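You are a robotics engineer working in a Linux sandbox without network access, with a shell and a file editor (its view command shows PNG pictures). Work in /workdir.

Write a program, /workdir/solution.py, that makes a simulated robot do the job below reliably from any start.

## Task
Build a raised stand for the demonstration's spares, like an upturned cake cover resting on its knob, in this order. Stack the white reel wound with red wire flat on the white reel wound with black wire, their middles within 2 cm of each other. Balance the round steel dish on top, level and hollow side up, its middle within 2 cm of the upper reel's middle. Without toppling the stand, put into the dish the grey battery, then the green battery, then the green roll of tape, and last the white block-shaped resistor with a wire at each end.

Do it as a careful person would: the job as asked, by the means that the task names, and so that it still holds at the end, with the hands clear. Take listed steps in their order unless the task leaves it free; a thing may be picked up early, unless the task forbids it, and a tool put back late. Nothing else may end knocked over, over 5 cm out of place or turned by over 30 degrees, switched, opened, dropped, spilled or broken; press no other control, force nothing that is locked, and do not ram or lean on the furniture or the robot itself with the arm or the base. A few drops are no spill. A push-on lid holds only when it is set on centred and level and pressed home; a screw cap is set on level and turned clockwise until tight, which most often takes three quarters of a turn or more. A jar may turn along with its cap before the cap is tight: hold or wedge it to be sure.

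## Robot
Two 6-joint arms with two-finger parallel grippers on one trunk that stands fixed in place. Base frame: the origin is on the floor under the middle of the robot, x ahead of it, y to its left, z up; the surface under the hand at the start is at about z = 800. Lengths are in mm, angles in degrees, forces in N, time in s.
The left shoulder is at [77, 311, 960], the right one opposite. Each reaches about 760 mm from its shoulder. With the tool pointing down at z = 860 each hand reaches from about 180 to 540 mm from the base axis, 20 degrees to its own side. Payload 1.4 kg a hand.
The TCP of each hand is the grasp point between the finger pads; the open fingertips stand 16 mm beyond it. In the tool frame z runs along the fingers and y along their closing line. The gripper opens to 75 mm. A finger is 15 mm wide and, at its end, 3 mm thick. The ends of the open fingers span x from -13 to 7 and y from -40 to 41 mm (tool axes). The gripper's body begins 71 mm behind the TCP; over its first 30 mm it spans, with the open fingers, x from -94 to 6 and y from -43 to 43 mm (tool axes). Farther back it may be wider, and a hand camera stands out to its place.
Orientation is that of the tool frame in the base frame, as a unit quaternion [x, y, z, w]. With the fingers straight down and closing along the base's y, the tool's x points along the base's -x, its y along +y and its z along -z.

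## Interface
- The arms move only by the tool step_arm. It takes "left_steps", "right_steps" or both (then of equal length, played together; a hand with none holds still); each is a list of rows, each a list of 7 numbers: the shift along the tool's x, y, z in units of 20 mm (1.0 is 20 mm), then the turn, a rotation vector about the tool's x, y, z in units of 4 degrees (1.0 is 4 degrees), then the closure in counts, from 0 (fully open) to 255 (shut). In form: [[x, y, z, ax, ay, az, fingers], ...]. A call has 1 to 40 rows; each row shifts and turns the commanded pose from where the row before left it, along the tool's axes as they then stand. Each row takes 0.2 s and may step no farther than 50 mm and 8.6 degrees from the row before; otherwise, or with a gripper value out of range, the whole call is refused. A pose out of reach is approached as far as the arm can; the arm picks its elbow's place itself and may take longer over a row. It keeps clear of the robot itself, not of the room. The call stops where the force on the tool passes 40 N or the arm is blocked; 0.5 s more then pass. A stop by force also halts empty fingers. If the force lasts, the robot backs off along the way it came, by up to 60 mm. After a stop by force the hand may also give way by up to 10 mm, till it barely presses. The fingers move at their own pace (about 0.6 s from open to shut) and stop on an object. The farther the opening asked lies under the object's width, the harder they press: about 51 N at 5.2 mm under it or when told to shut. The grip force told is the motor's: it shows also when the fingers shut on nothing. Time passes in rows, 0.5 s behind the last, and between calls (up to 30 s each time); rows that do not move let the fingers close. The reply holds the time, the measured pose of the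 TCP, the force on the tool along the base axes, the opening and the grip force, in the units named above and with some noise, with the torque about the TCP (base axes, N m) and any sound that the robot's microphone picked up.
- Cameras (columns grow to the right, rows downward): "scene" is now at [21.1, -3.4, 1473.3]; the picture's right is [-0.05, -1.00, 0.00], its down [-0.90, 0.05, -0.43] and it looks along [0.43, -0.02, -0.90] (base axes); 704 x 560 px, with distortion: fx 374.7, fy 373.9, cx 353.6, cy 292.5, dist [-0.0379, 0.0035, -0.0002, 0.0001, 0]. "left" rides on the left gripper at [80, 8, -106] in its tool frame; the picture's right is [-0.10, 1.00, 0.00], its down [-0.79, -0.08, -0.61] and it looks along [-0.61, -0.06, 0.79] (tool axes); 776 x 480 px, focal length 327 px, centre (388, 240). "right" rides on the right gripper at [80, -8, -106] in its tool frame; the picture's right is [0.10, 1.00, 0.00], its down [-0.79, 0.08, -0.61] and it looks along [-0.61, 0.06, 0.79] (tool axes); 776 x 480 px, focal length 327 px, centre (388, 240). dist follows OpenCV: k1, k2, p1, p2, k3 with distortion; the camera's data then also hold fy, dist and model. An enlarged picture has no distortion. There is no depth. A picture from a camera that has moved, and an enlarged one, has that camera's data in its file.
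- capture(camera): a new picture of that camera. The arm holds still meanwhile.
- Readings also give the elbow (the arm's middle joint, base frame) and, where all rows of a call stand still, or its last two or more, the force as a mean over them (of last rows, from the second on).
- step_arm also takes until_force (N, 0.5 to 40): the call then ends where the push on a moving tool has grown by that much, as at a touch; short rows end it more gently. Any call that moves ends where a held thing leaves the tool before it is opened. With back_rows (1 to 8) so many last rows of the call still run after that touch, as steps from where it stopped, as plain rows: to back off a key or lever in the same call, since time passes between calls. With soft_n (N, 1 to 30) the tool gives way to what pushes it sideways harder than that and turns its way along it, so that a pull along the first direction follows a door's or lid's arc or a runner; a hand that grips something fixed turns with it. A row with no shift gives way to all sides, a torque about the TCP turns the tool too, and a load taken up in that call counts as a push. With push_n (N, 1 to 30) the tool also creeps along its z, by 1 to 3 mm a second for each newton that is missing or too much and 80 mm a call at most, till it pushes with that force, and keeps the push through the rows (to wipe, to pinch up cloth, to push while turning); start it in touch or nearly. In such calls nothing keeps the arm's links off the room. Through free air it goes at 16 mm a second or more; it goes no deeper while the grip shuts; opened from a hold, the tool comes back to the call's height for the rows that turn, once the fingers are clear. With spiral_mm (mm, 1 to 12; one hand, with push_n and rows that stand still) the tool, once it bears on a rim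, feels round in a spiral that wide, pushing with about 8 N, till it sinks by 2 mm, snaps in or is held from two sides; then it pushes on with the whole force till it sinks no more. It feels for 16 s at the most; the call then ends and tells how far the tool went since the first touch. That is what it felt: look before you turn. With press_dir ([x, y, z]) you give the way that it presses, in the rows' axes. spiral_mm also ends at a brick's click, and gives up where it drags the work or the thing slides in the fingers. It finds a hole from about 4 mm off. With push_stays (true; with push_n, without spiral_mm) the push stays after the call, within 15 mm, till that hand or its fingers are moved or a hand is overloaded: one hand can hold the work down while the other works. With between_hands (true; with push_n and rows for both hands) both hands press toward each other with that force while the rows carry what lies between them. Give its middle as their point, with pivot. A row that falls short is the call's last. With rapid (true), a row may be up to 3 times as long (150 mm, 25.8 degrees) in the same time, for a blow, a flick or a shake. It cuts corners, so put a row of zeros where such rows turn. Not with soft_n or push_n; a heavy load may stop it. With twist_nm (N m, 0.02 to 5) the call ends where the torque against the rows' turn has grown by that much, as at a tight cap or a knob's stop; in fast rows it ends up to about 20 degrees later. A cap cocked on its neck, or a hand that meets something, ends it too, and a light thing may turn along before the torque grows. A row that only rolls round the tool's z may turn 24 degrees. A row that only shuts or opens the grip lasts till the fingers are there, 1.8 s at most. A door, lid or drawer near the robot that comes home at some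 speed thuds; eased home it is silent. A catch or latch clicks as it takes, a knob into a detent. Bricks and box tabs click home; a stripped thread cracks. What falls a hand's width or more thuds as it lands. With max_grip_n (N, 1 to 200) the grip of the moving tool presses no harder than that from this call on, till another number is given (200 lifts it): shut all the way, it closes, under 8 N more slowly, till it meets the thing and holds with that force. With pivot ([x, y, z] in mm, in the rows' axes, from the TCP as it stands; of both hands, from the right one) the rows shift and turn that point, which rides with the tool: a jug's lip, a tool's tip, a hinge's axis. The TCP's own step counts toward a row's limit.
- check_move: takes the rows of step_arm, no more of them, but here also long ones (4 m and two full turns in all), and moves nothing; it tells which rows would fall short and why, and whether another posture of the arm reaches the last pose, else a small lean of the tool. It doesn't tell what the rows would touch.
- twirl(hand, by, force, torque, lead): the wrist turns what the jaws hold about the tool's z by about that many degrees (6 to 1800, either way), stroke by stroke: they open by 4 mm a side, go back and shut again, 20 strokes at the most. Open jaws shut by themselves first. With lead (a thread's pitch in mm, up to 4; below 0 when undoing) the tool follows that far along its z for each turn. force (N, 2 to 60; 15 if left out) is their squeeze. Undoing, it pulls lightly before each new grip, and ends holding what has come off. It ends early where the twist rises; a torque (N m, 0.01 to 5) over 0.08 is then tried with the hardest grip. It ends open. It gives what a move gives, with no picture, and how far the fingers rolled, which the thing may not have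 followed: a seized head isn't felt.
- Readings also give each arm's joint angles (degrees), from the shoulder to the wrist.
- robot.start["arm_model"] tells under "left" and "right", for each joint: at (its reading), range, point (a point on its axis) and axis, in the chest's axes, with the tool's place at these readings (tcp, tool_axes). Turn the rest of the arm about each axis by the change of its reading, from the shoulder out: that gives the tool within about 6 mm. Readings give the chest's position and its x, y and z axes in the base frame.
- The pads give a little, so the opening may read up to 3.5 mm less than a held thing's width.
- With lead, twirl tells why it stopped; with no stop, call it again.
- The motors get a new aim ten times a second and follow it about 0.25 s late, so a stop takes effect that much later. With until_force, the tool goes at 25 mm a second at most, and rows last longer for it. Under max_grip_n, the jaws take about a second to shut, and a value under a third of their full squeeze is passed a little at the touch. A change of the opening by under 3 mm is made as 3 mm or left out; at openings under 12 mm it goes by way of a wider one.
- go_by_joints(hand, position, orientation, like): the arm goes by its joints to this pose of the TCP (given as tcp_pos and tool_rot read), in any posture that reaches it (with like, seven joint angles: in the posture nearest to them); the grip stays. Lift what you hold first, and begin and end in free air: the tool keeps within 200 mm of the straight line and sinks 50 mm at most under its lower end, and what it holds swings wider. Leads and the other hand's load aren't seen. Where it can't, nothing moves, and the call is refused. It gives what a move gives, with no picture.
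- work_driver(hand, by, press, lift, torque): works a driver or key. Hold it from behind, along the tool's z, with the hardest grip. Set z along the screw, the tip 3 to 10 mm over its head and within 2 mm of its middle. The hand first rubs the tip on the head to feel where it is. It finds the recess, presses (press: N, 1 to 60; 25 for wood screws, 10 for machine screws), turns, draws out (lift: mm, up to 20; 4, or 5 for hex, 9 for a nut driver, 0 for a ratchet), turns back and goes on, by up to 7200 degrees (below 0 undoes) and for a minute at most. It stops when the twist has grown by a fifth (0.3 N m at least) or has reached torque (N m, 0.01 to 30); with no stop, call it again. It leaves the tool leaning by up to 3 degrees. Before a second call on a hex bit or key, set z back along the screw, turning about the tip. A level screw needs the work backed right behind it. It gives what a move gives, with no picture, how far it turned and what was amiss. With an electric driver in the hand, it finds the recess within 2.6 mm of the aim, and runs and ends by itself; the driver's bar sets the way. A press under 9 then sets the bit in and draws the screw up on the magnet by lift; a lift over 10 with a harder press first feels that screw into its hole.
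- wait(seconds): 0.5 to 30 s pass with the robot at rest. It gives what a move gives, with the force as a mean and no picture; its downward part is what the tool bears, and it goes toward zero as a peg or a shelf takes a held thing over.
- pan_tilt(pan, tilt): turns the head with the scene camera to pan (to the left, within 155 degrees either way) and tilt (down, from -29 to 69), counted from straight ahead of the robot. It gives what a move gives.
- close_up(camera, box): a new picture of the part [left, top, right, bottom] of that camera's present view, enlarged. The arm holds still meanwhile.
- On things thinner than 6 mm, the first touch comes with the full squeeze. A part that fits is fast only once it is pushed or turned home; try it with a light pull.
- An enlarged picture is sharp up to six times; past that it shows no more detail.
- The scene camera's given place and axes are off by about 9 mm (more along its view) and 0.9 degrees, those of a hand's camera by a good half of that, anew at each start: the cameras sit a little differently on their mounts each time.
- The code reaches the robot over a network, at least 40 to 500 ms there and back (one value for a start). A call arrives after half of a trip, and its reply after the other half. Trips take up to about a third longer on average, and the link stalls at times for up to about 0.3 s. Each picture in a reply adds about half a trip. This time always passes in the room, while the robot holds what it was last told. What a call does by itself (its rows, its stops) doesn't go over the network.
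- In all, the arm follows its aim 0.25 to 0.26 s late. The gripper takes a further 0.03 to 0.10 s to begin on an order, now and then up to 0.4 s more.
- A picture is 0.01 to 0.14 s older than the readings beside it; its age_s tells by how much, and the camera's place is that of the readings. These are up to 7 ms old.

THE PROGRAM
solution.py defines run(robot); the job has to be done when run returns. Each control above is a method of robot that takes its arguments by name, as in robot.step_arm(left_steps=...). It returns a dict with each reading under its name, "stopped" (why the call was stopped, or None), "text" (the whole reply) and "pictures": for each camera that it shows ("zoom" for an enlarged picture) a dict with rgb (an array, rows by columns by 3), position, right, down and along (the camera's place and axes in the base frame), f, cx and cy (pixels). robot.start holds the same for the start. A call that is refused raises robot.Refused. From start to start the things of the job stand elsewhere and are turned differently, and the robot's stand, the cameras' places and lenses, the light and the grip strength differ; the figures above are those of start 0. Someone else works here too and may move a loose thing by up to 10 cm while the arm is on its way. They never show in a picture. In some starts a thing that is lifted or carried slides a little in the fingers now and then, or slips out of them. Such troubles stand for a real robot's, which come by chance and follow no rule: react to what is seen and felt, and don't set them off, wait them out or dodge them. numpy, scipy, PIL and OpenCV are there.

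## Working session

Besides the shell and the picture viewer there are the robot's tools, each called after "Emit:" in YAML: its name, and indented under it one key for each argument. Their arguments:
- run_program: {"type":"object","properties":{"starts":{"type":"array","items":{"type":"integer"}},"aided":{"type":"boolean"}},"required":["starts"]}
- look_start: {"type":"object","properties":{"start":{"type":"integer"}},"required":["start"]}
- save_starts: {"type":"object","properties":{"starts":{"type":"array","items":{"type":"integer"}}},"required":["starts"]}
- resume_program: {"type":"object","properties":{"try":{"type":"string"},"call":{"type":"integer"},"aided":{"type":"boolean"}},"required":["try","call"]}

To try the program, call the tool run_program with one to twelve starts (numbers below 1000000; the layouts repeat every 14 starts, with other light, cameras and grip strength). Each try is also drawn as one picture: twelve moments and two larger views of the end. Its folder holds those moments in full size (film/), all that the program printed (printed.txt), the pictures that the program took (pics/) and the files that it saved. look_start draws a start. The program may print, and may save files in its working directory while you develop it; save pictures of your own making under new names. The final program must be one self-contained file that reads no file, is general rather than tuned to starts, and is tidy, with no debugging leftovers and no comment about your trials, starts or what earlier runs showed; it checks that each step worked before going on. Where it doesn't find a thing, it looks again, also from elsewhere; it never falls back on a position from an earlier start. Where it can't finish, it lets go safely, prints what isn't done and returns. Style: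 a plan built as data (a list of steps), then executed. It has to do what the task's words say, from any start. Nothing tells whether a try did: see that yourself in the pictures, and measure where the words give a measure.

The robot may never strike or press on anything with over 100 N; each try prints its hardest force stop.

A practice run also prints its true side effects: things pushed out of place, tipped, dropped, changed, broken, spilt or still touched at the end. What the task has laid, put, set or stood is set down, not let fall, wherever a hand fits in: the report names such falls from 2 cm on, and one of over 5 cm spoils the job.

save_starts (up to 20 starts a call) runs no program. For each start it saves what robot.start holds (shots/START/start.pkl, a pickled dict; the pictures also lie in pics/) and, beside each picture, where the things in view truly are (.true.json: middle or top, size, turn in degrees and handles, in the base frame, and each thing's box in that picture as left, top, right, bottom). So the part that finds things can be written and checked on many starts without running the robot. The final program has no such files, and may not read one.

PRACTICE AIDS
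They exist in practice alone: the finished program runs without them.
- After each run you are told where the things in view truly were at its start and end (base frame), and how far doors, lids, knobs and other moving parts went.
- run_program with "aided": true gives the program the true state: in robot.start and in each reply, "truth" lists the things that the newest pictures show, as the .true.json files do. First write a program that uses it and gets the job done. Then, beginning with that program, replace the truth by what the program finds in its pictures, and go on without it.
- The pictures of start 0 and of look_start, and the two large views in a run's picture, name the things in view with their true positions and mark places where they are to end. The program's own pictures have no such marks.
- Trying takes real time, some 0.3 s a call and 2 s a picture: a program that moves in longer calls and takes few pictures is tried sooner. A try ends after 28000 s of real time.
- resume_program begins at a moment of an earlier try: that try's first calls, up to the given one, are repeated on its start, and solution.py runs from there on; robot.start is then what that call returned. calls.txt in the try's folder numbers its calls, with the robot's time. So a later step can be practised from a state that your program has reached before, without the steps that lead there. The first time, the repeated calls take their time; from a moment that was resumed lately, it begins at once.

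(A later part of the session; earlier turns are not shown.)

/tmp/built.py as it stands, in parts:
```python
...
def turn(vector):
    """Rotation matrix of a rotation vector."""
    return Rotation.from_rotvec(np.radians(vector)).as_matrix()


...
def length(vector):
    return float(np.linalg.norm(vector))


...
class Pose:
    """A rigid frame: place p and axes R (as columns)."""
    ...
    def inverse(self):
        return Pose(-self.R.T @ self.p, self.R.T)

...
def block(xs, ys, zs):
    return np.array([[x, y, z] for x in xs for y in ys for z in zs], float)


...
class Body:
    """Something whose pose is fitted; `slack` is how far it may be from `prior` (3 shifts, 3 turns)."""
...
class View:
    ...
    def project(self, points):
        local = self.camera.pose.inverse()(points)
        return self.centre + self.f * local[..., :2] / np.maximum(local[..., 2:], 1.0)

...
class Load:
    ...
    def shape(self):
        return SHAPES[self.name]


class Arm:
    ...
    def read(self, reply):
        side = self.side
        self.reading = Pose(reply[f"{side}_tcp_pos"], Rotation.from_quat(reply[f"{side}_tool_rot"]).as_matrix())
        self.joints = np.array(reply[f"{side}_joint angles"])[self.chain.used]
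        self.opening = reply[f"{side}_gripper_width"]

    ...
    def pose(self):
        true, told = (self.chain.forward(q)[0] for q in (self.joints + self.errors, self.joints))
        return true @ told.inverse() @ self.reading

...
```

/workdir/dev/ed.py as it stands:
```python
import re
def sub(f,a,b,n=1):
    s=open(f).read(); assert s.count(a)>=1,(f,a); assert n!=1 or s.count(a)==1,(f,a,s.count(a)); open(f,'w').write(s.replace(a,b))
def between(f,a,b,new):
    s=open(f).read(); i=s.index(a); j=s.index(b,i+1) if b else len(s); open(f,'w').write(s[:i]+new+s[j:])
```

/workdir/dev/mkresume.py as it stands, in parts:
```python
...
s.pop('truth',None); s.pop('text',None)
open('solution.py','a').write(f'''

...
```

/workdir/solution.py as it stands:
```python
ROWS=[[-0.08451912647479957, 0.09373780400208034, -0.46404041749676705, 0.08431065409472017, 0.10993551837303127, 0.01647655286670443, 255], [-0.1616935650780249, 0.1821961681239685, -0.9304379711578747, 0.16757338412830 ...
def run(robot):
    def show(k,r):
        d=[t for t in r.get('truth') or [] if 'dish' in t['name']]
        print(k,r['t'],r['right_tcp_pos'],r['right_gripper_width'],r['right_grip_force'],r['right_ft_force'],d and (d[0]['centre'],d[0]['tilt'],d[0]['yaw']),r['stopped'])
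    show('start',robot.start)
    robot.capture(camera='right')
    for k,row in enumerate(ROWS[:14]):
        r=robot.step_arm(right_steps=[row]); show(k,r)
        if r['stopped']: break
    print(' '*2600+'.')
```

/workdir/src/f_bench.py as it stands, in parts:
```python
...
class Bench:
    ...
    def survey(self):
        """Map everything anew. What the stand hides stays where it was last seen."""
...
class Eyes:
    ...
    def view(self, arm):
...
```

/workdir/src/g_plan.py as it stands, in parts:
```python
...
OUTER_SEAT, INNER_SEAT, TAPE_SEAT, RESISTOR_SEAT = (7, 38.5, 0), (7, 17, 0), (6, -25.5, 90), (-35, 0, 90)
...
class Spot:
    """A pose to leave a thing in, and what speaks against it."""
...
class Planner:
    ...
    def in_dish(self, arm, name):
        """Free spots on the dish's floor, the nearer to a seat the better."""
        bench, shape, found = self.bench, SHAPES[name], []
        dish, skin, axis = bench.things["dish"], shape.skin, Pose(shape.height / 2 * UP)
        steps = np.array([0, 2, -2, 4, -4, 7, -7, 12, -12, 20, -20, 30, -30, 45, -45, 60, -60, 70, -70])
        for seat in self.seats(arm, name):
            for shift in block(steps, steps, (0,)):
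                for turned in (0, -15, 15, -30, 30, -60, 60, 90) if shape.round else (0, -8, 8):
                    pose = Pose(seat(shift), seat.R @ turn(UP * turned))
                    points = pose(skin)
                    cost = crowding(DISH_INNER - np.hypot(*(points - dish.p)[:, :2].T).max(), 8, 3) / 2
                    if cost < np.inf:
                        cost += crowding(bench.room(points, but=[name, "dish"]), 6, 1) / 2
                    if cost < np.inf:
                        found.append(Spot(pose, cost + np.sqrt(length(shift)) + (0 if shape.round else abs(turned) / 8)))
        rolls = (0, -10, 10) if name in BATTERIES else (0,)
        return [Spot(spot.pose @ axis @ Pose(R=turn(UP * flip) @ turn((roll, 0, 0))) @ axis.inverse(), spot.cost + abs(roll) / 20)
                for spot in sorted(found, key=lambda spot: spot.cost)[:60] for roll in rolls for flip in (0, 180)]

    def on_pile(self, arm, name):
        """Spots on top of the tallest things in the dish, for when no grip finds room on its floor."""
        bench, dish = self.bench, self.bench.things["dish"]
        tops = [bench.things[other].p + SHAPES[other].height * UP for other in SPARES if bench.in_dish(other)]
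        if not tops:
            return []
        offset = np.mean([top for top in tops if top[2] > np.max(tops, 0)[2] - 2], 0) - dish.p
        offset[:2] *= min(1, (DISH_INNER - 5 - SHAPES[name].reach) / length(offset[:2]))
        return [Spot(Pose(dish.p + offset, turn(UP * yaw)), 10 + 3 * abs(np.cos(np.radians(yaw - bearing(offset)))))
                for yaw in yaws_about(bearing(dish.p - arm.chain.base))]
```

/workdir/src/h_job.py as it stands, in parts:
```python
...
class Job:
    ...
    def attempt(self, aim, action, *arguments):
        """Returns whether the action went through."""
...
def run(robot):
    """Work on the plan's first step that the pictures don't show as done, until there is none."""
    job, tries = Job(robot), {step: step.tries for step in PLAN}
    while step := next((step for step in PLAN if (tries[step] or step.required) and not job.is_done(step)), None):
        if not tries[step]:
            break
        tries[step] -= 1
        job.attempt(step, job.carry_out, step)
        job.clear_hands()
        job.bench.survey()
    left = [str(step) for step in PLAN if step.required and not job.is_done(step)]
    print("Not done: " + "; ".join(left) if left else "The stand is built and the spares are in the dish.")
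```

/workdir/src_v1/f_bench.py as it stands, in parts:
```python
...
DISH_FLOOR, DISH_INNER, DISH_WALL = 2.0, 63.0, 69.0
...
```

Emit:
resume_program:
  try: "025_start48"
  call: 421
  aided: true

```text
start 48: the program ran to its end; ended at 548 s after 15 calls; force stops 0; side effects: dish is still touched; picture: runs/027_start48/film.png
truly, at the start (base frame, mm): red reel of hook-up wire middle [390.0, 227.0, 812.0], turned -80.0 degrees; black reel of hook-up wire middle [387.0, -94.0, 812.0], turned -129.0 degrees; steel parts dish middle [413.0, 63.0, 821.0], turned -42.0 degrees; grey penlight cell middle [376.0, -397.0, 807.0], turned -150.0 degrees; green penlight cell middle [449.0, -382.0, 807.0], turned -60.0 degrees; insulating tape middle [445.0, -206.0, 809.0], turned -4.0 degrees; cement power resistor middle [342.0, -198.0, 804.0], turned 5.0 degrees; calculator equals key middle [591.0, -237.0, 816.0], slid to -0.0 (shut 0.0, open 2.0); calculator plus key middle [591.0, -260.0, 816.0], slid to -0.0 (shut 0.0, open 2.0); calculator zero key middle [591.0, -214.0, 816.0], slid to -0.0 (shut 0.0, open 2.0); calculator clear key middle [591.0, -191.0, 816.0], slid to -0.0 (shut 0.0, open 2.0); calculator three key middle [614.0, -237.0, 816.0], slid to -0.0 (shut 0.0, open 2.0); calculator minus key middle [614.0, -260.0, 816.0], slid to -0.0 (shut 0.0, open 2.0); calculator two key middle [614.0, -214.0, 816.0], slid to -0.0 (shut 0.0, open 2.0); calculator one key middle [614.0, -191.0, 816.0], slid to -0.0 (shut 0.0, open 2.0); calculator six key middle [636.0, -237.0, 816.0], slid to -0.0 (shut 0.0, open 2.0)
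truly, at the end (base frame, mm): red reel of hook-up wire middle [388.0, -106.0, 836.0], turned -23.0 degrees; black reel of hook-up wire middle [385.0, -109.0, 812.0], turned -127.0 degrees; steel parts dish middle [364.0, -273.0, 907.0], turned -59.0 degrees; green penlight cell middle [449.0, -382.0, 807.0], turned -60.0 degrees; insulating tape middle [448.0, -212.0, 809.0], turned -4.0 degrees; cement power resistor middle [373.0, -303.0, 804.0], turned 0.0 degrees; calculator plus key middle [591.0, -260.0, 816.0], slid to -0.0 (shut 0.0, open 2.0); calculator equals key middle [591.0, -237.0, 816.0], slid to -0.0 (shut 0.0, open 2.0); calculator zero key middle [591.0, -214.0, 816.0], slid to -0.0 (shut 0.0, open 2.0); calculator minus key middle [614.0, -260.0, 816.0], slid to -0.0 (shut 0.0, open 2.0); calculator clear key middle [591.0, -191.0, 816.0], slid to -0.0 (shut 0.0, open 2.0); calculator three key middle [614.0, -237.0, 816.0], slid to -0.0 (shut 0.0, open 2.0); calculator two key middle [614.0, -214.0, 816.0], slid to -0.0 (shut 0.0, open 2.0); calculator times key middle [636.0, -260.0, 816.0], slid to -0.0 (shut 0.0, open 2.0); calculator one key middle [614.0, -191.0, 816.0], slid to -0.0 (shut 0.0, open 2.0); calculator six key middle [636.0, -237.0, 816.0], slid to -0.0 (shut 0.0, open 2.0)
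truly, parts that move: calculator equals key slides from 0 (shut) to 2 (open) mm: -0 at the start, -0 to -0 on the way, -0 at the end; calculator plus key slides from 0 (shut) to 2 (open) mm: -0 at the start, -0 to -0 on the way, -0 at the end; calculator zero key slides from 0 (shut) to 2 (open) mm: -0 at the start, -0 to -0 on the way, -0 at the end; calculator clear key slides from 0 (shut) to 2 (open) mm: -0 at the start, -0 to -0 on the way, -0 at the end; calculator three key slides from 0 (shut) to 2 (open) mm: -0 at the start, -0 to -0 on the way, -0 at the end; calculator minus key slides from 0 (shut) to 2 (open) mm: -0 at the start, -0 to -0 on the way, -0 at the end; calculator two key slides from 0 (shut) to 2 (open) mm: -0 at the start, -0 to -0 on the way, -0 at the end; calculator one key slides from 0 (shut) to 2 (open) mm: -0 at the start, -0 to -0 on the way, -0 at the end
                                                                                                                                                                                                                                                                                                                                                                                                                                                                                                                                                                                                                                                                                                                                                                                                                                                                                                                                                                                                                                                                                                                                                                                                                                                                                                                                                                                                                                                                                                                                                      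                                                                                                                                                                                                                                                                                                                                                                                                                                                                                                                                                                                                                                                                                                                                                                                                                                                                                                                                                                                                                                            .
```

```bash
cd /workdir && cut -c1-200 runs/027_start48/printed.txt | head -20
```

```text
start 535.9 [288.4, -503.4, 861.4] 4.6 57.5 [-0.6, 0.0, -6.1] ([348.0, -468.0, 844.0], 2, -96.0) None
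0 537.1 [286.9, -502.2, 870.6] 4.6 57.2 [0.6, 0.4, -5.1] ([346.0, -467.0, 853.0], 3, -96.0) None
1 537.9 [283.4, -500.2, 890.1] 4.6 56.7 [-0.8, 2.1, -5.4] ([342.0, -465.0, 872.0], 3, -96.0) None
2 538.8 [281.0, -499.0, 908.4] 4.6 56.7 [0.4, -0.4, -6.2] ([340.0, -464.0, 889.0], 4, -96.0) None
3 539.6 [279.4, -499.0, 917.5] 4.6 57.3 [0.3, 1.3, -5.7] ([338.0, -465.0, 898.0], 5, -96.0) None
4 540.5 [283.9, -494.0, 921.5] 4.6 56.9 [2.1, -4.3, -1.2] ([341.0, -459.0, 902.0], 5, -95.0) None
5 541.4 [289.9, -478.2, 922.7] 4.6 56.8 [-0.6, -1.8, -4.0] ([344.0, -440.0, 903.0], 5, -91.0) None
6 542.2 [297.3, -461.7, 923.2] 4.6 56.9 [2.3, -3.6, -1.8] ([349.0, -419.0, 904.0], 4, -87.0) None
7 543.1 [304.4, -444.0, 923.5] 4.6 57.1 [1.8, -3.3, -3.6] ([353.0, -398.0, 905.0], 4, -83.0) None
8 543.9 [311.7, -427.0, 923.3] 4.6 57.5 [3.9, -2.6, -1.7] ([356.0, -378.0, 905.0], 4, -79.0) None
9 544.9 [317.3, -409.3, 923.8] 4.6 57.1 [3.7, -4.5, -1.7] ([359.0, -357.0, 906.0], 4, -75.0) None
10 545.8 [324.1, -391.2, 924.3] 4.6 57.0 [2.4, -1.8, -2.6] ([362.0, -336.0, 907.0], 4, -71.0) None
11 546.6 [329.8, -373.2, 924.3] 4.6 57.1 [1.7, -2.4, -2.5] ([363.0, -315.0, 907.0], 4, -67.0) None
12 547.5 [334.0, -354.2, 923.9] 4.6 56.7 [-3.4, -0.1, -4.1] ([363.0, -294.0, 907.0], 4, -63.0) None
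13 548.3 [340.0, -335.1, 923.5] 4.6 57.0 [-0.6, -1.8, -3.1] ([364.0, -273.0, 907.0], 4, -59.0) None
                                                                                                                                                                                                        
```

```bash
cd /workdir && python3 - <<'E'
s=open('solution.py').read()
i=s.index("    for k,row in enumerate")
s=s[:i]+'''    back=[[-v for v in row[:6]]+[row[6]] for row in ROWS[4:16]][::-1]
    for k,rows in enumerate([ROWS[:16],back,ROWS[4:16],back,ROWS[4:16]]):
        r=robot.step_arm(right_steps=rows); show(k,r)
        if r['stopped']: break
    print(' '*2600+'.')
'''
open('solution.py','w').write(s)
E
```

```text
(no output)
```

Emit:
resume_program:
  try: "025_start48"
  call: 421
  aided: true

```text
start 48: the program ran to its end; ended at 553 s after 6 calls; force stops 0; side effects: dish is still touched; picture: runs/028_start48/film.png
truly, at the start (base frame, mm): red reel of hook-up wire middle [390.0, 227.0, 812.0], turned -80.0 degrees; black reel of hook-up wire middle [387.0, -94.0, 812.0], turned -129.0 degrees; steel parts dish middle [413.0, 63.0, 821.0], turned -42.0 degrees; grey penlight cell middle [376.0, -397.0, 807.0], turned -150.0 degrees; green penlight cell middle [449.0, -382.0, 807.0], turned -60.0 degrees; insulating tape middle [445.0, -206.0, 809.0], turned -4.0 degrees; cement power resistor middle [342.0, -198.0, 804.0], turned 5.0 degrees; calculator equals key middle [591.0, -237.0, 816.0], slid to -0.0 (shut 0.0, open 2.0); calculator plus key middle [591.0, -260.0, 816.0], slid to -0.0 (shut 0.0, open 2.0); calculator zero key middle [591.0, -214.0, 816.0], slid to -0.0 (shut 0.0, open 2.0); calculator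 clear key middle [591.0, -191.0, 816.0], slid to -0.0 (shut 0.0, open 2.0); calculator three key middle [614.0, -237.0, 816.0], slid to -0.0 (shut 0.0, open 2.0); calculator minus key middle [614.0, -260.0, 816.0], slid to -0.0 (shut 0.0, open 2.0); calculator two key middle [614.0, -214.0, 816.0], slid to -0.0 (shut 0.0, open 2.0); calculator one key middle [614.0, -191.0, 816.0], slid to -0.0 (shut 0.0, open 2.0); calculator six key middle [636.0, -237.0, 816.0], slid to -0.0 (shut 0.0, open 2.0)
truly, at the end (base frame, mm): red reel of hook-up wire middle [388.0, -106.0, 836.0], turned -23.0 degrees; black reel of hook-up wire middle [385.0, -109.0, 812.0], turned -127.0 degrees; steel parts dish middle [402.0, -245.0, 893.0], turned -61.0 degrees; green penlight cell middle [449.0, -382.0, 807.0], turned -60.0 degrees; insulating tape middle [448.0, -212.0, 809.0], turned -4.0 degrees; cement power resistor middle [373.0, -303.0, 804.0], turned 0.0 degrees; calculator plus key middle [591.0, -260.0, 816.0], slid to -0.0 (shut 0.0, open 2.0); calculator equals key middle [591.0, -237.0, 816.0], slid to -0.0 (shut 0.0, open 2.0); calculator zero key middle [591.0, -214.0, 816.0], slid to -0.0 (shut 0.0, open 2.0); calculator minus key middle [614.0, -260.0, 816.0], slid to -0.0 (shut 0.0, open 2.0); calculator clear key middle [591.0, -191.0, 816.0], slid to -0.0 (shut 0.0, open 2.0); calculator three key middle [614.0, -237.0, 816.0], slid to -0.0 (shut 0.0, open 2.0); calculator two key middle [614.0, -214.0, 816.0], slid to -0.0 (shut 0.0, open 2.0); calculator times key middle [636.0, -260.0, 816.0], slid to -0.0 (shut 0.0, open 2.0); calculator one key middle [614.0, -191.0, 816.0], slid to -0.0 (shut 0.0, open 2.0); calculator six key middle [636.0, -237.0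, 816.0], slid to -0.0 (shut 0.0, open 2.0)
truly, parts that move: calculator equals key slides from 0 (shut) to 2 (open) mm: -0 at the start, -0 to -0 on the way, -0 at the end; calculator plus key slides from 0 (shut) to 2 (open) mm: -0 at the start, -0 to -0 on the way, -0 at the end; calculator zero key slides from 0 (shut) to 2 (open) mm: -0 at the start, -0 to -0 on the way, -0 at the end; calculator clear key slides from 0 (shut) to 2 (open) mm: -0 at the start, -0 to -0 on the way, -0 at the end; calculator three key slides from 0 (shut) to 2 (open) mm: -0 at the start, -0 to -0 on the way, -0 at the end; calculator minus key slides from 0 (shut) to 2 (open) mm: -0 at the start, -0 to -0 on the way, -0 at the end; calculator two key slides from 0 (shut) to 2 (open) mm: -0 at the start, -0 to -0 on the way, -0 at the end; calculator one key slides from 0 (shut) to 2 (open) mm: -0 at the start, -0 to -0 on the way, -0 at the end
                                                                                                                                                                                                                                                                                                                                                                                                                                                                                                                                                                                                                                                                                                                                                                                                                                                                                                                                                                                                                                                                                                                                                                                                                                                                                                                                                                                                                                                                                                          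                                                                                                                                                                                                                                                                                                                                                                                                                                                                                                                                                                                                                                                                                                                                                                                                                                                                                                                                                                                                                                                                                        .
```

```bash
cd /workdir && cut -c1-260 runs/028_start48/printed.txt | head -8
```

```text
start 535.9 [288.4, -503.4, 861.4] 4.6 57.5 [-0.6, 0.0, -6.1] ([348.0, -468.0, 844.0], 2, -96.0) None
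0 540.1 [354.9, -304.5, 923.1] 4.6 57.2 [-5.8, 2.3, -4.9] ([370.0, -238.0, 906.0], 4, -51.0) None
1 543.3 [291.8, -502.0, 921.5] 3.7 56.7 [-2.7, 5.0, -4.8] ([350.0, -467.0, 899.0], 6, -100.0) None
2 546.5 [368.9, -308.2, 922.8] 2.9 56.7 [-3.5, -0.7, -3.2] ([387.0, -243.0, 903.0], 5, -59.0) None
3 549.5 [305.9, -504.6, 919.9] 2.5 57.3 [-1.6, 3.3, -3.4] ([366.0, -473.0, 896.0], 6, -106.0) None
4 552.6 [382.3, -311.7, 923.7] 2.3 56.9 [-4.7, 0.8, -3.9] ([402.0, -245.0, 893.0], 5, -61.0) None
                                                                                                                                                                                                                                                                    
```

```bash
cd /workdir && ./build final && awk 'length>120{print FILENAME":"FNR": "$0}' src/*.py; python3 -m pyflakes solution.py 2>/dev/null; python3 - <<'E'
import re,ast
s=open('/workdir/solution.py').read(); t=ast.parse(s)
names=set()
for n in ast.walk(t):
    if isinstance(n,(ast.FunctionDef,ast.ClassDef)): names.add(n.name)
    if isinstance(n,ast.Name) and n.id.isupper(): names.add(n.id)
    if isinstance(n,ast.Attribute) and isinstance(n.ctx,ast.Store): names.add(n.attr)
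print([n for n in names if len(re.findall(r'\b'+n+r'\b',s))<2])
E
```

```text
1696 solution.py
src/f_bench.py:66:     ends = view.project(body.pose(block((-21, -19, -17, 17, 19, 21), (-2, 0, 2), (shape.height - 1,)))).reshape(2, -1, 2)
src/f_bench.py:209:             if body.match > 0.35 and score + body.match > 1 and length(body.pose.p - floor) < DISH_INNER - shape.half[1]:
src/f_bench.py:403:                 bodies.setdefault(name, Body(pose, (give, give, 0, 0, 0, 0 if shape.round else 3 * give), shape.outlines))
src/g_plan.py:255:         ahead, across, turned = {"tape": TAPE_SEAT, "resistor": RESISTOR_SEAT}.get(name, INNER_SEAT if laid else OUTER_SEAT)
src/g_plan.py:273:                         found.append(Spot(pose, cost + np.sqrt(length(shift)) + (0 if shape.round else abs(turned) / 8)))
src/g_plan.py:275:         return [Spot(spot.pose @ axis @ Pose(R=turn(UP * flip) @ turn((roll, 0, 0))) @ axis.inverse(), spot.cost + abs(roll) / 20)
['__matmul__', '__str__', '__call__']
```

```bash
cd /workdir && cat > /tmp/e.py <<'E'
import sys; sys.path.insert(0,'dev')
from ed import *
f='src/f_bench.py'
sub(f,'''    ends = view.project(body.pose(block((-21, -19, -17, 17, 19, 21), (-2, 0, 2), (shape.height - 1,)))).reshape(2, -1, 2)
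''','''    ends = block((-21, -19, -17, 17, 19, 21), (-2, 0, 2), (shape.height - 1,))
    ends = view.project(body.pose(ends)).reshape(2, -1, 2)
''')
sub(f,'''            if body.match > 0.35 and score + body.match > 1 and length(body.pose.p - floor) < DISH_INNER - shape.half[1]:
''','''            inside = length(body.pose.p - floor) < DISH_INNER - shape.half[1]
            if inside and body.match > 0.35 and score + body.match > 1:
''')
sub(f,'''                bodies.setdefault(name, Body(pose, (give, give, 0, 0, 0, 0 if shape.round else 3 * give), shape.outlines))
''','''                slack = (give, give, 0, 0, 0, 0 if shape.round else 3 * give)
                bodies.setdefault(name, Body(pose, slack, shape.outlines))
''')
f='src/g_plan.py'
sub(f,'''        ahead, across, turned = {"tape": TAPE_SEAT, "resistor": RESISTOR_SEAT}.get(name, INNER_SEAT if laid else OUTER_SEAT)
''','''        battery_seat = INNER_SEAT if laid else OUTER_SEAT
        ahead, across, turned = {"tape": TAPE_SEAT, "resistor": RESISTOR_SEAT}.get(name, battery_seat)
''')
sub(f,'''                        found.append(Spot(pose, cost + np.sqrt(length(shift)) + (0 if shape.round else abs(turned) / 8)))
''','''                        astray = np.sqrt(length(shift)) + (0 if shape.round else abs(turned) / 8)
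                        found.append(Spot(pose, cost + astray))
''')
between(f,'        rolls = (0, -10, 10) if name in BATTERIES','    def on_pile(','''        variants = [Spot(axis @ Pose(R=turn(UP * flip) @ turn((roll, 0, 0))) @ axis.inverse(), abs(roll) / 20)
                    for roll in ((0, -10, 10) if name in BATTERIES else (0,)) for flip in (0, 180)]
        return [Spot(spot.pose @ variant.pose, spot.cost + variant.cost)
                for spot in sorted(found, key=lambda spot: spot.cost)[:60] for variant in variants]

''')
sub('src/h_job.py','''        job.bench.survey()
    left''','''        job.attempt("map the bench", job.bench.survey)
    left''')
E
python3 /tmp/e.py && ./build && awk 'length>120{print FILENAME":"FNR": "$0}' src/*.py; rm -rf src_v3; cp -r src src_v3
```

```text
1789 solution.py
```

Emit:
run_program:
  starts: [112,113,114,115,116,117,118,119,120,121,122,123]

```text
start 112: the program ran to its end; ended at 396 s after 319 calls; force stops 0; side effects: none; picture: runs/029_start112/film.png
truly, at the start (base frame, mm): red reel of hook-up wire middle [477.0, 265.0, 812.0], turned -150.0 degrees; black reel of hook-up wire middle [454.0, 7.0, 812.0], turned 18.0 degrees; steel parts dish middle [430.0, 130.0, 821.0], turned -90.0 degrees; grey penlight cell middle [545.0, -266.0, 807.0], turned -90.0 degrees; green penlight cell middle [335.0, -314.0, 807.0], turned 136.0 degrees; insulating tape middle [507.0, -126.0, 809.0], turned -50.0 degrees; cement power resistor middle [359.0, -188.0, 804.0], turned -11.0 degrees; calculator clear key middle [591.0, -141.0, 816.0], slid to -0.0 (shut 0.0, open 2.0); calculator zero key middle [591.0, -164.0, 816.0], slid to -0.0 (shut 0.0, open 2.0); calculator equals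 key middle [591.0, -187.0, 816.0], slid to -0.0 (shut 0.0, open 2.0); red supply lead middle [661.0, 338.0, 814.0]; calculator plus key middle [591.0, -210.0, 816.0], slid to -0.0 (shut 0.0, open 2.0); calculator one key middle [614.0, -141.0, 816.0], slid to -0.0 (shut 0.0, open 2.0); calculator two key middle [614.0, -164.0, 816.0], slid to -0.0 (shut 0.0, open 2.0); calculator three key middle [614.0, -187.0, 816.0], slid to -0.0 (shut 0.0, open 2.0); red lead alligator clip middle [638.0, 123.0, 803.0], turned -104.0 degrees
truly, at the end (base frame, mm): red reel of hook-up wire middle [458.0, 3.0, 836.0], turned -167.0 degrees; black reel of hook-up wire middle [454.0, 7.0, 812.0], turned 18.0 degrees; steel parts dish middle [460.0, 3.0, 869.0], turned -111.0 degrees; grey penlight cell middle [472.0, -44.0, 869.0], turned -172.0 degrees; green penlight cell middle [470.0, -13.0, 869.0], turned -174.0 degrees; insulating tape middle [461.0, 31.0, 871.0], turned -63.0 degrees; cement power resistor middle [421.0, -1.0, 866.0], turned 94.0 degrees
truly, parts that move: calculator clear key slides from 0 (shut) to 2 (open) mm: -0 at the start, -0 to -0 on the way, -0 at the end; calculator zero key slides from 0 (shut) to 2 (open) mm: -0 at the start, -0 to -0 on the way, -0 at the end; calculator equals key slides from 0 (shut) to 2 (open) mm: -0 at the start, -0 to -0 on the way, -0 at the end; calculator plus key slides from 0 (shut) to 2 (open) mm: -0 at the start, -0 to -0 on the way, -0 at the end; calculator one key slides from 0 (shut) to 2 (open) mm: -0 at the start, -0 to -0 on the way, -0 at the end; calculator two key slides from 0 (shut) to 2 (open) mm: -0 at the start, -0 to -0 on the way, -0 at the end; calculator three key slides from 0 (shut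) to 2 (open) mm: -0 at the start, -0 to -0 on the way, -0 at the end; calculator minus key slides from 0 (shut) to 2 (open) mm: -0 at the start, -0 to -0 on the way, -0 at the end
                                                                                                                                                                                                                                                                                                                                                                                                                                                                                                                                                                                                                                                                                                                                                                                                                                                                                                                                                                                                                                                                                                                                                                                                                                                                                                                                                                                                                                                                                                                                                                                                                                                                                                                                                                                                                                                                                                                                                                                                                                                                                                                                                                                                                                                                                                           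                                                                                                                                                                                                                                                                                      
.

start 113: the program ran to its end; ended at 493 s after 379 calls; force stops 0; side effects: none; picture: runs/029_start113/film.png
truly, at the start (base frame, mm): red reel of hook-up wire middle [471.0, 292.0, 812.0], turned -160.0 degrees; black reel of hook-up wire middle [430.0, -30.0, 812.0], turned -90.0 degrees; steel parts dish middle [457.0, 108.0, 821.0], turned 84.0 degrees; grey penlight cell middle [494.0, -283.0, 807.0], turned 80.0 degrees; green penlight cell middle [399.0, -391.0, 807.0], turned 100.0 degrees; insulating tape middle [498.0, -115.0, 809.0], turned 77.0 degrees; cement power resistor middle [376.0, -92.0, 804.0], turned -97.0 degrees; calculator clear key middle [591.0, -141.0, 816.0], slid to -0.0 (shut 0.0, open 2.0); calculator zero key middle [591.0, -164.0, 816.0], slid to -0.0 (shut 0.0, open 2.0); calculator equals key middle [591.0, -187.0, 816.0], slid to -0.0 (shut 0.0, open 2.0); calculator plus key middle [591.0, -210.0, 816.0], slid to -0.0 (shut 0.0, open 2.0); red supply lead middle [661.0, 338.0, 814.0]; calculator one key middle [614.0, -141.0, 816.0], slid to -0.0 (shut 0.0, open 2.0); calculator two key middle [614.0, -164.0, 816.0], slid to -0.0 (shut 0.0, open 2.0); calculator three key middle [614.0, -187.0, 816.0], slid to -0.0 (shut 0.0, open 2.0); calculator minus key middle [614.0, -210.0, 816.0], slid to -0.0 (shut 0.0, open 2.0)
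truly, at the end (base frame, mm): red reel of hook-up wire middle [435.0, -34.0, 836.0], turned -132.0 degrees; black reel of hook-up wire middle [430.0, -30.0, 812.0], turned -90.0 degrees; steel parts dish middle [435.0, -35.0, 869.0], turned 65.0 degrees; grey penlight cell middle [392.0, -10.0, 869.0], turned 65.0 degrees; green penlight cell middle [422.0, -20.0, 869.0], turned -114.0 degrees; insulating tape middle [460.0, -38.0, 871.0], turned 59.0 degrees; cement power resistor middle [418.0, -67.0, 866.0], turned 156.0 degrees
truly, parts that move: calculator clear key slides from 0 (shut) to 2 (open) mm: -0 at the start, -0 to -0 on the way, -0 at the end; calculator zero key slides from 0 (shut) to 2 (open) mm: -0 at the start, -0 to -0 on the way, -0 at the end; calculator equals key slides from 0 (shut) to 2 (open) mm: -0 at the start, -0 to -0 on the way, -0 at the end; calculator plus key slides from 0 (shut) to 2 (open) mm: -0 at the start, -0 to -0 on the way, -0 at the end; calculator one key slides from 0 (shut) to 2 (open) mm: -0 at the start, -0 to -0 on the way, -0 at the end; calculator two key slides from 0 (shut) to 2 (open) mm: -0 at the start, -0 to -0 on the way, -0 at the end; calculator three key slides from 0 (shut) to 2 (open) mm: -0 at the start, -0 to -0 on the way, -0 at the end; calculator minus key slides from 0 (shut) to 2 (open) mm: -0 at the start, -0 to -0 on the way, -0 at the end
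                                                                                                                                                                                                                                                                                                                                                                                                                                                                                                                                                                                                                                                                                                                                                                                                                                                                                                                                                                                                                                                                                                                                                                                                                                                                                                                                                                                                                                                                                                                                                                                                                                                                                                                                                                                                                                                                                                                                                                                                                                                                                                                                                                                                                                                                                                                                                                                                                                                                                                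                                                                                                 
.

start 114: the program ran to its end; ended at 446 s after 339 calls; force stops 0; side effects: none; picture: runs/029_start114/film.png
truly, at the start (base frame, mm): red reel of hook-up wire middle [416.0, 335.0, 812.0], turned 19.0 degrees; black reel of hook-up wire middle [398.0, -4.0, 812.0], turned 152.0 degrees; steel parts dish middle [415.0, 126.0, 821.0], turned -4.0 degrees; grey penlight cell middle [407.0, -316.0, 807.0], turned 118.0 degrees; green penlight cell middle [497.0, -321.0, 807.0], turned 104.0 degrees; insulating tape middle [463.0, -138.0, 809.0], turned -168.0 degrees; cement power resistor middle [333.0, -100.0, 804.0], turned 19.0 degrees; calculator plus key middle [591.0, -210.0, 816.0], slid to -0.0 (shut 0.0, open 2.0); calculator equals key middle [591.0, -187.0, 816.0], slid to -0.0 (shut 0.0, open 2.0); calculator minus key middle [614.0, -210.0, 816.0], slid to -0.0 (shut 0.0, open 2.0); calculator zero key middle [591.0, -164.0, 816.0], slid to -0.0 (shut 0.0, open 2.0); calculator three key middle [614.0, -187.0, 816.0], slid to -0.0 (shut 0.0, open 2.0); calculator clear key middle [591.0, -141.0, 816.0], slid to -0.0 (shut 0.0, open 2.0); calculator times key middle [636.0, -210.0, 816.0], slid to -0.0 (shut 0.0, open 2.0); calculator two key middle [614.0, -164.0, 816.0], slid to -0.0 (shut 0.0, open 2.0); calculator six key middle [636.0, -187.0, 816.0], slid to -0.0 (shut 0.0, open 2.0)
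truly, at the end (base frame, mm): black reel of hook-up wire middle [398.0, -4.0, 812.0], turned 152.0 degrees; steel parts dish middle [403.0, -11.0, 869.0], turned -22.0 degrees; grey penlight cell middle [417.0, -57.0, 869.0], turned -170.0 degrees; green penlight cell middle [413.0, -25.0, 869.0], turned 8.0 degrees; insulating tape middle [405.0, 16.0, 871.0], turned 178.0 degrees; cement power resistor middle [371.0, -14.0, 866.0], turned -79.0 degrees
truly, parts that move: calculator plus key slides from 0 (shut) to 2 (open) mm: -0 at the start, -0 to -0 on the way, -0 at the end; calculator equals key slides from 0 (shut) to 2 (open) mm: -0 at the start, -0 to -0 on the way, -0 at the end; calculator minus key slides from 0 (shut) to 2 (open) mm: -0 at the start, -0 to -0 on the way, -0 at the end; calculator zero key slides from 0 (shut) to 2 (open) mm: -0 at the start, -0 to -0 on the way, -0 at the end; calculator three key slides from 0 (shut) to 2 (open) mm: -0 at the start, -0 to -0 on the way, -0 at the end; calculator clear key slides from 0 (shut) to 2 (open) mm: -0 at the start, -0 to -0 on the way, -0 at the end; calculator times key slides from 0 (shut) to 2 (open) mm: -0 at the start, -0 to -0 on the way, -0 at the end; calculator two key slides from 0 (shut) to 2 (open) mm: -0 at the start, -0 to -0 on the way, -0 at the end
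                                                                                                                                                                                                                                                                                                                                                                                                                                                                                                                                                                                                                                                                                                                                                                                                                                                                                                                                                                                                                                                                                                                                                                                                                                                                                                                                                                                                                                                                                                                                                                                                                                                                                                                                                                                                                                                                                                                                                                                                                                                                                                                                                                                                                                                                                                                                                                                                                                                                                                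                                                                                                 
.

start 115: the program ran to its end; ended at 428 s after 348 calls; force stops 0; side effects: none; picture: runs/029_start115/film.png
truly, at the start (base frame, mm): red reel of hook-up wire middle [431.0, 399.0, 812.0], turned 19.0 degrees; black reel of hook-up wire middle [438.0, 35.0, 812.0], turned 168.0 degrees; steel parts dish middle [437.0, 162.0, 821.0], turned -93.0 degrees; grey penlight cell middle [533.0, -286.0, 807.0], turned 54.0 degrees; green penlight cell middle [328.0, -122.0, 807.0], turned 129.0 degrees; insulating tape middle [545.0, -5.0, 809.0], turned 46.0 degrees; cement power resistor middle [399.0, -87.0, 804.0], turned -133.0 degrees; calculator plus key middle [591.0, -159.0, 816.0], slid to -0.0 (shut 0.0, open 2.0); calculator equals key middle [591.0, -136.0, 816.0], slid to -0.0 (shut 0.0, open 2.0); calculator minus key middle [614.0, -159.0, 816.0], slid to -0.0 (shut 0.0, open 2.0); black meter lead plug middle [656.0, -337.0, 840.0], turned -90.0 degrees; red meter lead plug middle [656.0, -363.0, 840.0], turned -90.0 degrees; calculator zero key middle [591.0, -113.0, 816.0], slid to -0.0 (shut 0.0, open 2.0); calculator three key middle [614.0, -136.0, 816.0], slid to -0.0 (shut 0.0, open 2.0); calculator times key middle [636.0, -159.0, 816.0], slid to -0.0 (shut 0.0, open 2.0); calculator clear key middle [591.0, -90.0, 816.0], slid to -0.0 (shut 0.0, open 2.0)
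truly, at the end (base frame, mm): steel parts dish middle [442.0, 30.0, 869.0], turned -108.0 degrees; grey penlight cell middle [407.0, 47.0, 869.0], turned 70.0 degrees; green penlight cell middle [428.0, 45.0, 869.0], turned 70.0 degrees; insulating tape middle [468.0, 27.0, 871.0], turned 86.0 degrees; cement power resistor middle [424.0, -1.0, 866.0], turned 160.0 degrees
truly, parts that move: calculator plus key slides from 0 (shut) to 2 (open) mm: -0 at the start, -0 to -0 on the way, -0 at the end; calculator equals key slides from 0 (shut) to 2 (open) mm: -0 at the start, -0 to -0 on the way, -0 at the end; calculator minus key slides from 0 (shut) to 2 (open) mm: -0 at the start, -0 to -0 on the way, -0 at the end; calculator zero key slides from 0 (shut) to 2 (open) mm: -0 at the start, -0 to -0 on the way, -0 at the end; calculator three key slides from 0 (shut) to 2 (open) mm: -0 at the start, -0 to -0 on the way, -0 at the end; calculator times key slides from 0 (shut) to 2 (open) mm: -0 at the start, -0 to -0 on the way, -0 at the end; calculator clear key slides from 0 (shut) to 2 (open) mm: -0 at the start, -0 to -0 on the way, -0 at the end; pen click button slides from 0 (shut) to 6 (open) mm: -0 at the start, -0 to -0 on the way, -0 at the end
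                                                                                                                                                                                                                                                                                                                                                                                                                                                                                                                                                                                                                                                                                                                                                                                                                                                                                                                                                                                                                                                                                                                                                                                                                                                                                                                                                                                                                                                                                                                                                                                                                                                                                                                                                                                                                                                                                                                                                                                                                                                                                                                                                                                                                                                                                                                                                                                                                                                                                                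                                                                                                 
.

start 116: the program ran to its end; ended at 375 s after 325 calls; force stops 0; side effects: none; picture: runs/029_start116/film.png
truly, at the start (base frame, mm): red reel of hook-up wire middle [431.0, 256.0, 812.0], turned -31.0 degrees; black reel of hook-up wire middle [406.0, -73.0, 812.0], turned -128.0 degrees; steel parts dish middle [408.0, 111.0, 821.0], turned -90.0 degrees; grey penlight cell middle [421.0, -146.0, 807.0], turned -165.0 degrees; green penlight cell middle [380.0, -364.0, 807.0], turned -95.0 degrees; insulating tape middle [529.0, -185.0, 809.0], turned 0.0 degrees; cement power resistor middle [339.0, -248.0, 804.0], turned -39.0 degrees; calculator clear key middle [591.0, -140.0, 816.0], slid to -0.0 (shut 0.0, open 2.0); calculator zero key middle [591.0, -163.0, 816.0], slid to -0.0 (shut 0.0, open 2.0); calculator equals key middle [591.0, -186.0, 816.0], slid to -0.0 (shut 0.0, open 2.0); calculator plus key middle [591.0, -209.0, 816.0], slid to -0.0 (shut 0.0, open 2.0); red supply lead middle [661.0, 338.0, 814.0]; calculator one key middle [614.0, -140.0, 816.0], slid to -0.0 (shut 0.0, open 2.0); calculator two key middle [614.0, -163.0, 816.0], slid to -0.0 (shut 0.0, open 2.0); calculator three key middle [614.0, -186.0, 816.0], slid to -0.0 (shut 0.0, open 2.0); calculator minus key middle [614.0, -209.0, 816.0], slid to -0.0 (shut 0.0, open 2.0)
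truly, at the end (base frame, mm): red reel of hook-up wire middle [416.0, -70.0, 836.0], turned -25.0 degrees; black reel of hook-up wire middle [413.0, -70.0, 812.0], turned -127.0 degrees; steel parts dish middle [417.0, -70.0, 869.0], turned -90.0 degrees; grey penlight cell middle [424.0, -109.0, 869.0], turned -177.0 degrees; green penlight cell middle [424.0, -86.0, 869.0], turned 2.0 degrees; insulating tape middle [422.0, -43.0, 871.0], turned 33.0 degrees; cement power resistor middle [380.0, -71.0, 866.0], turned 91.0 degrees
truly, parts that move: calculator clear key slides from 0 (shut) to 2 (open) mm: -0 at the start, -0 to -0 on the way, -0 at the end; calculator zero key slides from 0 (shut) to 2 (open) mm: -0 at the start, -0 to -0 on the way, -0 at the end; calculator equals key slides from 0 (shut) to 2 (open) mm: -0 at the start, -0 to -0 on the way, -0 at the end; calculator plus key slides from 0 (shut) to 2 (open) mm: -0 at the start, -0 to -0 on the way, -0 at the end; calculator one key slides from 0 (shut) to 2 (open) mm: -0 at the start, -0 to -0 on the way, -0 at the end; calculator two key slides from 0 (shut) to 2 (open) mm: -0 at the start, -0 to -0 on the way, -0 at the end; calculator three key slides from 0 (shut) to 2 (open) mm: -0 at the start, -0 to -0 on the way, -0 at the end; calculator minus key slides from 0 (shut) to 2 (open) mm: -0 at the start, -0 to -0 on the way, -0 at the end
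                                                                                                                                                                                                                                                                                                                                                                                                                                                                                                                                                                                                                                                                                                                                                                                                                                                                                                                                                                                                                                                                                                                                                                                                                                                                                                                                                                                                                                                                                                                                                                                                                                                                                                                                                                                                                                                                                                                                                                                                                                                                                                                                                                                                                                                                                                                                                                                                                                                                                                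                                                                                                 
.

start 117: the program ran to its end; ended at 331 s after 266 calls; force stops 0; side effects: none; picture: runs/029_start117/film.png
truly, at the start (base frame, mm): red reel of hook-up wire middle [412.0, 273.0, 812.0], turned 156.0 degrees; black reel of hook-up wire middle [406.0, -65.0, 812.0], turned -134.0 degrees; steel parts dish middle [420.0, 118.0, 821.0], turned -91.0 degrees; grey penlight cell middle [357.0, -271.0, 807.0], turned 27.0 degrees; green penlight cell middle [299.0, -341.0, 807.0], turned -83.0 degrees; insulating tape middle [448.0, -178.0, 809.0], turned -120.0 degrees; cement power resistor middle [335.0, -180.0, 804.0], turned -115.0 degrees; calculator zero key middle [541.0, -164.0, 816.0], slid to -0.0 (shut 0.0, open 2.0); calculator equals key middle [541.0, -187.0, 816.0], slid to -0.0 (shut 0.0, open 2.0); calculator clear key middle [541.0, -141.0, 816.0], slid to -0.0 (shut 0.0, open 2.0); calculator plus key middle [541.0, -210.0, 816.0], slid to -0.0 (shut 0.0, open 2.0); calculator two key middle [564.0, -164.0, 816.0], slid to -0.0 (shut 0.0, open 2.0); calculator three key middle [564.0, -187.0, 816.0], slid to -0.0 (shut 0.0, open 2.0); calculator one key middle [564.0, -141.0, 816.0], slid to -0.0 (shut 0.0, open 2.0); calculator minus key middle [564.0, -210.0, 816.0], slid to -0.0 (shut 0.0, open 2.0); calculator five key middle [586.0, -164.0, 816.0], slid to -0.0 (shut 0.0, open 2.0)
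truly, at the end (base frame, mm): red reel of hook-up wire middle [408.0, -69.0, 836.0], turned 115.0 degrees; black reel of hook-up wire middle [406.0, -65.0, 812.0], turned -134.0 degrees; steel parts dish middle [409.0, -69.0, 869.0], turned -91.0 degrees; grey penlight cell middle [370.0, -41.0, 869.0], turned 61.0 degrees; green penlight cell middle [398.0, -53.0, 869.0], turned 60.0 degrees; insulating tape middle [434.0, -77.0, 871.0], turned 136.0 degrees; cement power resistor middle [391.0, -99.0, 866.0], turned 151.0 degrees; red meter lead plug middle [606.0, -413.0, 840.0], turned -90.0 degrees; red meter lead middle [619.0, -592.0, 806.0]; black meter lead plug middle [606.0, -387.0, 840.0], turned -90.0 degrees
truly, parts that move: calculator zero key slides from 0 (shut) to 2 (open) mm: -0 at the start, -0 to -0 on the way, -0 at the end; calculator equals key slides from 0 (shut) to 2 (open) mm: -0 at the start, -0 to -0 on the way, -0 at the end; calculator clear key slides from 0 (shut) to 2 (open) mm: -0 at the start, -0 to -0 on the way, -0 at the end; calculator plus key slides from 0 (shut) to 2 (open) mm: -0 at the start, -0 to -0 on the way, -0 at the end; calculator two key slides from 0 (shut) to 2 (open) mm: -0 at the start, -0 to -0 on the way, -0 at the end; calculator three key slides from 0 (shut) to 2 (open) mm: -0 at the start, -0 to -0 on the way, -0 at the end; calculator one key slides from 0 (shut) to 2 (open) mm: -0 at the start, -0 to -0 on the way, -0 at the end; calculator minus key slides from 0 (shut) to 2 (open) mm: -0 at the start, -0 to -0 on the way, -0 at the end
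                                                                                                                                                                                                                                                                                                                                                                                                                                                                                                                                                                                                                                                                                                                                                                                                                                                                                                                                                                                                                                                                                                                                                                                                                                                                                                                                                                                                                                                                                                                                                                                                                                                                                                                                                                                                                                                                                                                                                                                                                                                                                                                                                                                                                                                                                                                                                                                                                                                                                                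                                                                                                 
.

start 118: the program ran to its end; ended at 609 s after 448 calls; force stops 0; side effects: none; picture: runs/029_start118/film.png
truly, at the start (base frame, mm): red reel of hook-up wire middle [390.0, 227.0, 812.0], turned -80.0 degrees; black reel of hook-up wire middle [387.0, -94.0, 812.0], turned -129.0 degrees; steel parts dish middle [413.0, 63.0, 821.0], turned -42.0 degrees; grey penlight cell middle [376.0, -397.0, 807.0], turned -150.0 degrees; green penlight cell middle [449.0, -382.0, 807.0], turned -60.0 degrees; insulating tape middle [445.0, -206.0, 809.0], turned -4.0 degrees; cement power resistor middle [342.0, -198.0, 804.0], turned 5.0 degrees; calculator equals key middle [591.0, -237.0, 816.0], slid to -0.0 (shut 0.0, open 2.0); calculator plus key middle [591.0, -260.0, 816.0], slid to -0.0 (shut 0.0, open 2.0); calculator zero key middle [591.0, -214.0, 816.0], slid to -0.0 (shut 0.0, open 2.0); calculator clear key middle [591.0, -191.0, 816.0], slid to -0.0 (shut 0.0, open 2.0); calculator three key middle [614.0, -237.0, 816.0], slid to -0.0 (shut 0.0, open 2.0); calculator minus key middle [614.0, -260.0, 816.0], slid to -0.0 (shut 0.0, open 2.0); calculator two key middle [614.0, -214.0, 816.0], slid to -0.0 (shut 0.0, open 2.0); calculator one key middle [614.0, -191.0, 816.0], slid to -0.0 (shut 0.0, open 2.0); calculator six key middle [636.0, -237.0, 816.0], slid to -0.0 (shut 0.0, open 2.0)
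truly, at the end (base frame, mm): red reel of hook-up wire middle [388.0, -99.0, 836.0], turned -143.0 degrees; black reel of hook-up wire middle [387.0, -94.0, 812.0], turned -129.0 degrees; steel parts dish middle [390.0, -97.0, 869.0], turned -57.0 degrees; grey penlight cell middle [399.0, -139.0, 869.0], turned -177.0 degrees; green penlight cell middle [400.0, -111.0, 869.0], turned 2.0 degrees; insulating tape middle [396.0, -72.0, 871.0], turned -43.0 degrees; cement power resistor middle [354.0, -99.0, 866.0], turned 92.0 degrees
truly, parts that move: calculator equals key slides from 0 (shut) to 2 (open) mm: -0 at the start, -0 to -0 on the way, -0 at the end; calculator plus key slides from 0 (shut) to 2 (open) mm: -0 at the start, -0 to -0 on the way, -0 at the end; calculator zero key slides from 0 (shut) to 2 (open) mm: -0 at the start, -0 to -0 on the way, -0 at the end; calculator clear key slides from 0 (shut) to 2 (open) mm: -0 at the start, -0 to -0 on the way, -0 at the end; calculator three key slides from 0 (shut) to 2 (open) mm: -0 at the start, -0 to -0 on the way, -0 at the end; calculator minus key slides from 0 (shut) to 2 (open) mm: -0 at the start, -0 to -0 on the way, -0 at the end; calculator two key slides from 0 (shut) to 2 (open) mm: -0 at the start, -0 to -0 on the way, -0 at the end; calculator one key slides from 0 (shut) to 2 (open) mm: -0 at the start, -0 to -0 on the way, -0 at the end
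                                                                                                                                                                                                                                                                                                                                                                                                                                                                                                                                                                                                                                                                                                                                                                                                                                                                                                                                                                                                                                                                                                                                                                                                                                                                                                                                                                                                                                                                                                                                                                                                                                                                                                                                                                                                                                                                                                                                                                                                                                                                                                                                                                                                                                                                                                                                                                                                                                                                                                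                                                                                                 
.

start 119: the program ran to its end; ended at 460 s after 305 calls; force stops 0; side effects: none; picture: runs/029_start119/film.png
truly, at the start (base frame, mm): red reel of hook-up wire middle [474.0, 319.0, 812.0], turned 56.0 degrees; black reel of hook-up wire middle [391.0, 14.0, 812.0], turned -93.0 degrees; steel parts dish middle [415.0, 149.0, 821.0], turned 85.0 degrees; grey penlight cell middle [340.0, -241.0, 807.0], turned 123.0 degrees; green penlight cell middle [402.0, -278.0, 807.0], turned 91.0 degrees; insulating tape middle [494.0, -130.0, 809.0], turned 154.0 degrees; cement power resistor middle [343.0, -102.0, 804.0], turned -35.0 degrees; calculator clear key middle [591.0, -141.0, 816.0], slid to -0.0 (shut 0.0, open 2.0); calculator zero key middle [591.0, -164.0, 816.0], slid to -0.0 (shut 0.0, open 2.0); calculator equals key middle [591.0, -187.0, 816.0], slid to -0.0 (shut 0.0, open 2.0); calculator plus key middle [591.0, -210.0, 816.0], slid to -0.0 (shut 0.0, open 2.0); red supply lead middle [661.0, 338.0, 814.0]; calculator one key middle [614.0, -141.0, 816.0], slid to -0.0 (shut 0.0, open 2.0); calculator two key middle [614.0, -164.0, 816.0], slid to -0.0 (shut 0.0, open 2.0); calculator three key middle [614.0, -187.0, 816.0], slid to -0.0 (shut 0.0, open 2.0); calculator minus key middle [614.0, -210.0, 816.0], slid to -0.0 (shut 0.0, open 2.0)
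truly, at the end (base frame, mm): steel parts dish middle [393.0, 11.0, 869.0], turned 68.0 degrees; grey penlight cell middle [348.0, 30.0, 869.0], turned -109.0 degrees; green penlight cell middle [378.0, 25.0, 869.0], turned 72.0 degrees; insulating tape middle [419.0, 10.0, 871.0], turned 146.0 degrees; cement power resistor middle [381.0, -22.0, 866.0], turned -21.0 degrees
truly, parts that move: calculator clear key slides from 0 (shut) to 2 (open) mm: -0 at the start, -0 to -0 on the way, -0 at the end; calculator zero key slides from 0 (shut) to 2 (open) mm: -0 at the start, -0 to -0 on the way, -0 at the end; calculator equals key slides from 0 (shut) to 2 (open) mm: -0 at the start, -0 to -0 on the way, -0 at the end; calculator plus key slides from 0 (shut) to 2 (open) mm: -0 at the start, -0 to -0 on the way, -0 at the end; calculator one key slides from 0 (shut) to 2 (open) mm: -0 at the start, -0 to -0 on the way, -0 at the end; calculator two key slides from 0 (shut) to 2 (open) mm: -0 at the start, -0 to -0 on the way, -0 at the end; calculator three key slides from 0 (shut) to 2 (open) mm: -0 at the start, -0 to -0 on the way, -0 at the end; calculator minus key slides from 0 (shut) to 2 (open) mm: -0 at the start, -0 to -0 on the way, -0 at the end
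                                                                                                                                                                                                                                                                                                                                                                                                                                                                                                                                                                                                                                                                                                                                                                                                                                                                                                                                                                                                                                                                                                                                                                                                                                                                                                                                                                                                                                                                                                                                                                                                                                                                                                                                                                                                                                                                                                                                                                                                                                                                                                                                                                                                                                                                                                                                                                                                                                                                                                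                                                                                                 
.

start 120: the program ran to its end; ended at 379 s after 336 calls; force stops 0; side effects: none; picture: runs/029_start120/film.png
truly, at the start (base frame, mm): red reel of hook-up wire middle [397.0, 263.0, 812.0], turned 53.0 degrees; black reel of hook-up wire middle [402.0, -25.0, 812.0], turned 178.0 degrees; steel parts dish middle [453.0, 128.0, 821.0], turned 99.0 degrees; grey penlight cell middle [401.0, -228.0, 807.0], turned 163.0 degrees; green penlight cell middle [430.0, -302.0, 807.0], turned 87.0 degrees; insulating tape middle [510.0, -157.0, 809.0], turned -126.0 degrees; cement power resistor middle [338.0, -102.0, 804.0], turned -109.0 degrees; calculator clear key middle [591.0, -141.0, 816.0], slid to -0.0 (shut 0.0, open 2.0); calculator zero key middle [591.0, -164.0, 816.0], slid to -0.0 (shut 0.0, open 2.0); calculator equals key middle [591.0, -187.0, 816.0], slid to -0.0 (shut 0.0, open 2.0); calculator plus key middle [591.0, -210.0, 816.0], slid to -0.0 (shut 0.0, open 2.0); red supply lead middle [661.0, 338.0, 814.0]; calculator one key middle [614.0, -141.0, 816.0], slid to -0.0 (shut 0.0, open 2.0); calculator two key middle [614.0, -164.0, 816.0], slid to -0.0 (shut 0.0, open 2.0); calculator three key middle [614.0, -187.0, 816.0], slid to -0.0 (shut 0.0, open 2.0); calculator minus key middle [614.0, -210.0, 816.0], slid to -0.0 (shut 0.0, open 2.0)
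truly, at the end (base frame, mm): red reel of hook-up wire middle [408.0, -30.0, 836.0], turned 14.0 degrees; black reel of hook-up wire middle [403.0, -26.0, 812.0], turned 178.0 degrees; steel parts dish middle [407.0, -30.0, 869.0], turned 75.0 degrees; grey penlight cell middle [420.0, -69.0, 869.0], turned -171.0 degrees; green penlight cell middle [417.0, -47.0, 869.0], turned 8.0 degrees; insulating tape middle [411.0, -5.0, 871.0], turned -61.0 degrees; cement power resistor middle [373.0, -38.0, 866.0], turned -81.0 degrees
truly, parts that move: calculator clear key slides from 0 (shut) to 2 (open) mm: -0 at the start, -0 to -0 on the way, -0 at the end; calculator zero key slides from 0 (shut) to 2 (open) mm: -0 at the start, -0 to -0 on the way, -0 at the end; calculator equals key slides from 0 (shut) to 2 (open) mm: -0 at the start, -0 to -0 on the way, -0 at the end; calculator plus key slides from 0 (shut) to 2 (open) mm: -0 at the start, -0 to -0 on the way, -0 at the end; calculator one key slides from 0 (shut) to 2 (open) mm: -0 at the start, -0 to -0 on the way, -0 at the end; calculator two key slides from 0 (shut) to 2 (open) mm: -0 at the start, -0 to -0 on the way, -0 at the end; calculator three key slides from 0 (shut) to 2 (open) mm: -0 at the start, -0 to -0 on the way, -0 at the end; calculator minus key slides from 0 (shut) to 2 (open) mm: -0 at the start, -0 to -0 on the way, -0 at the end
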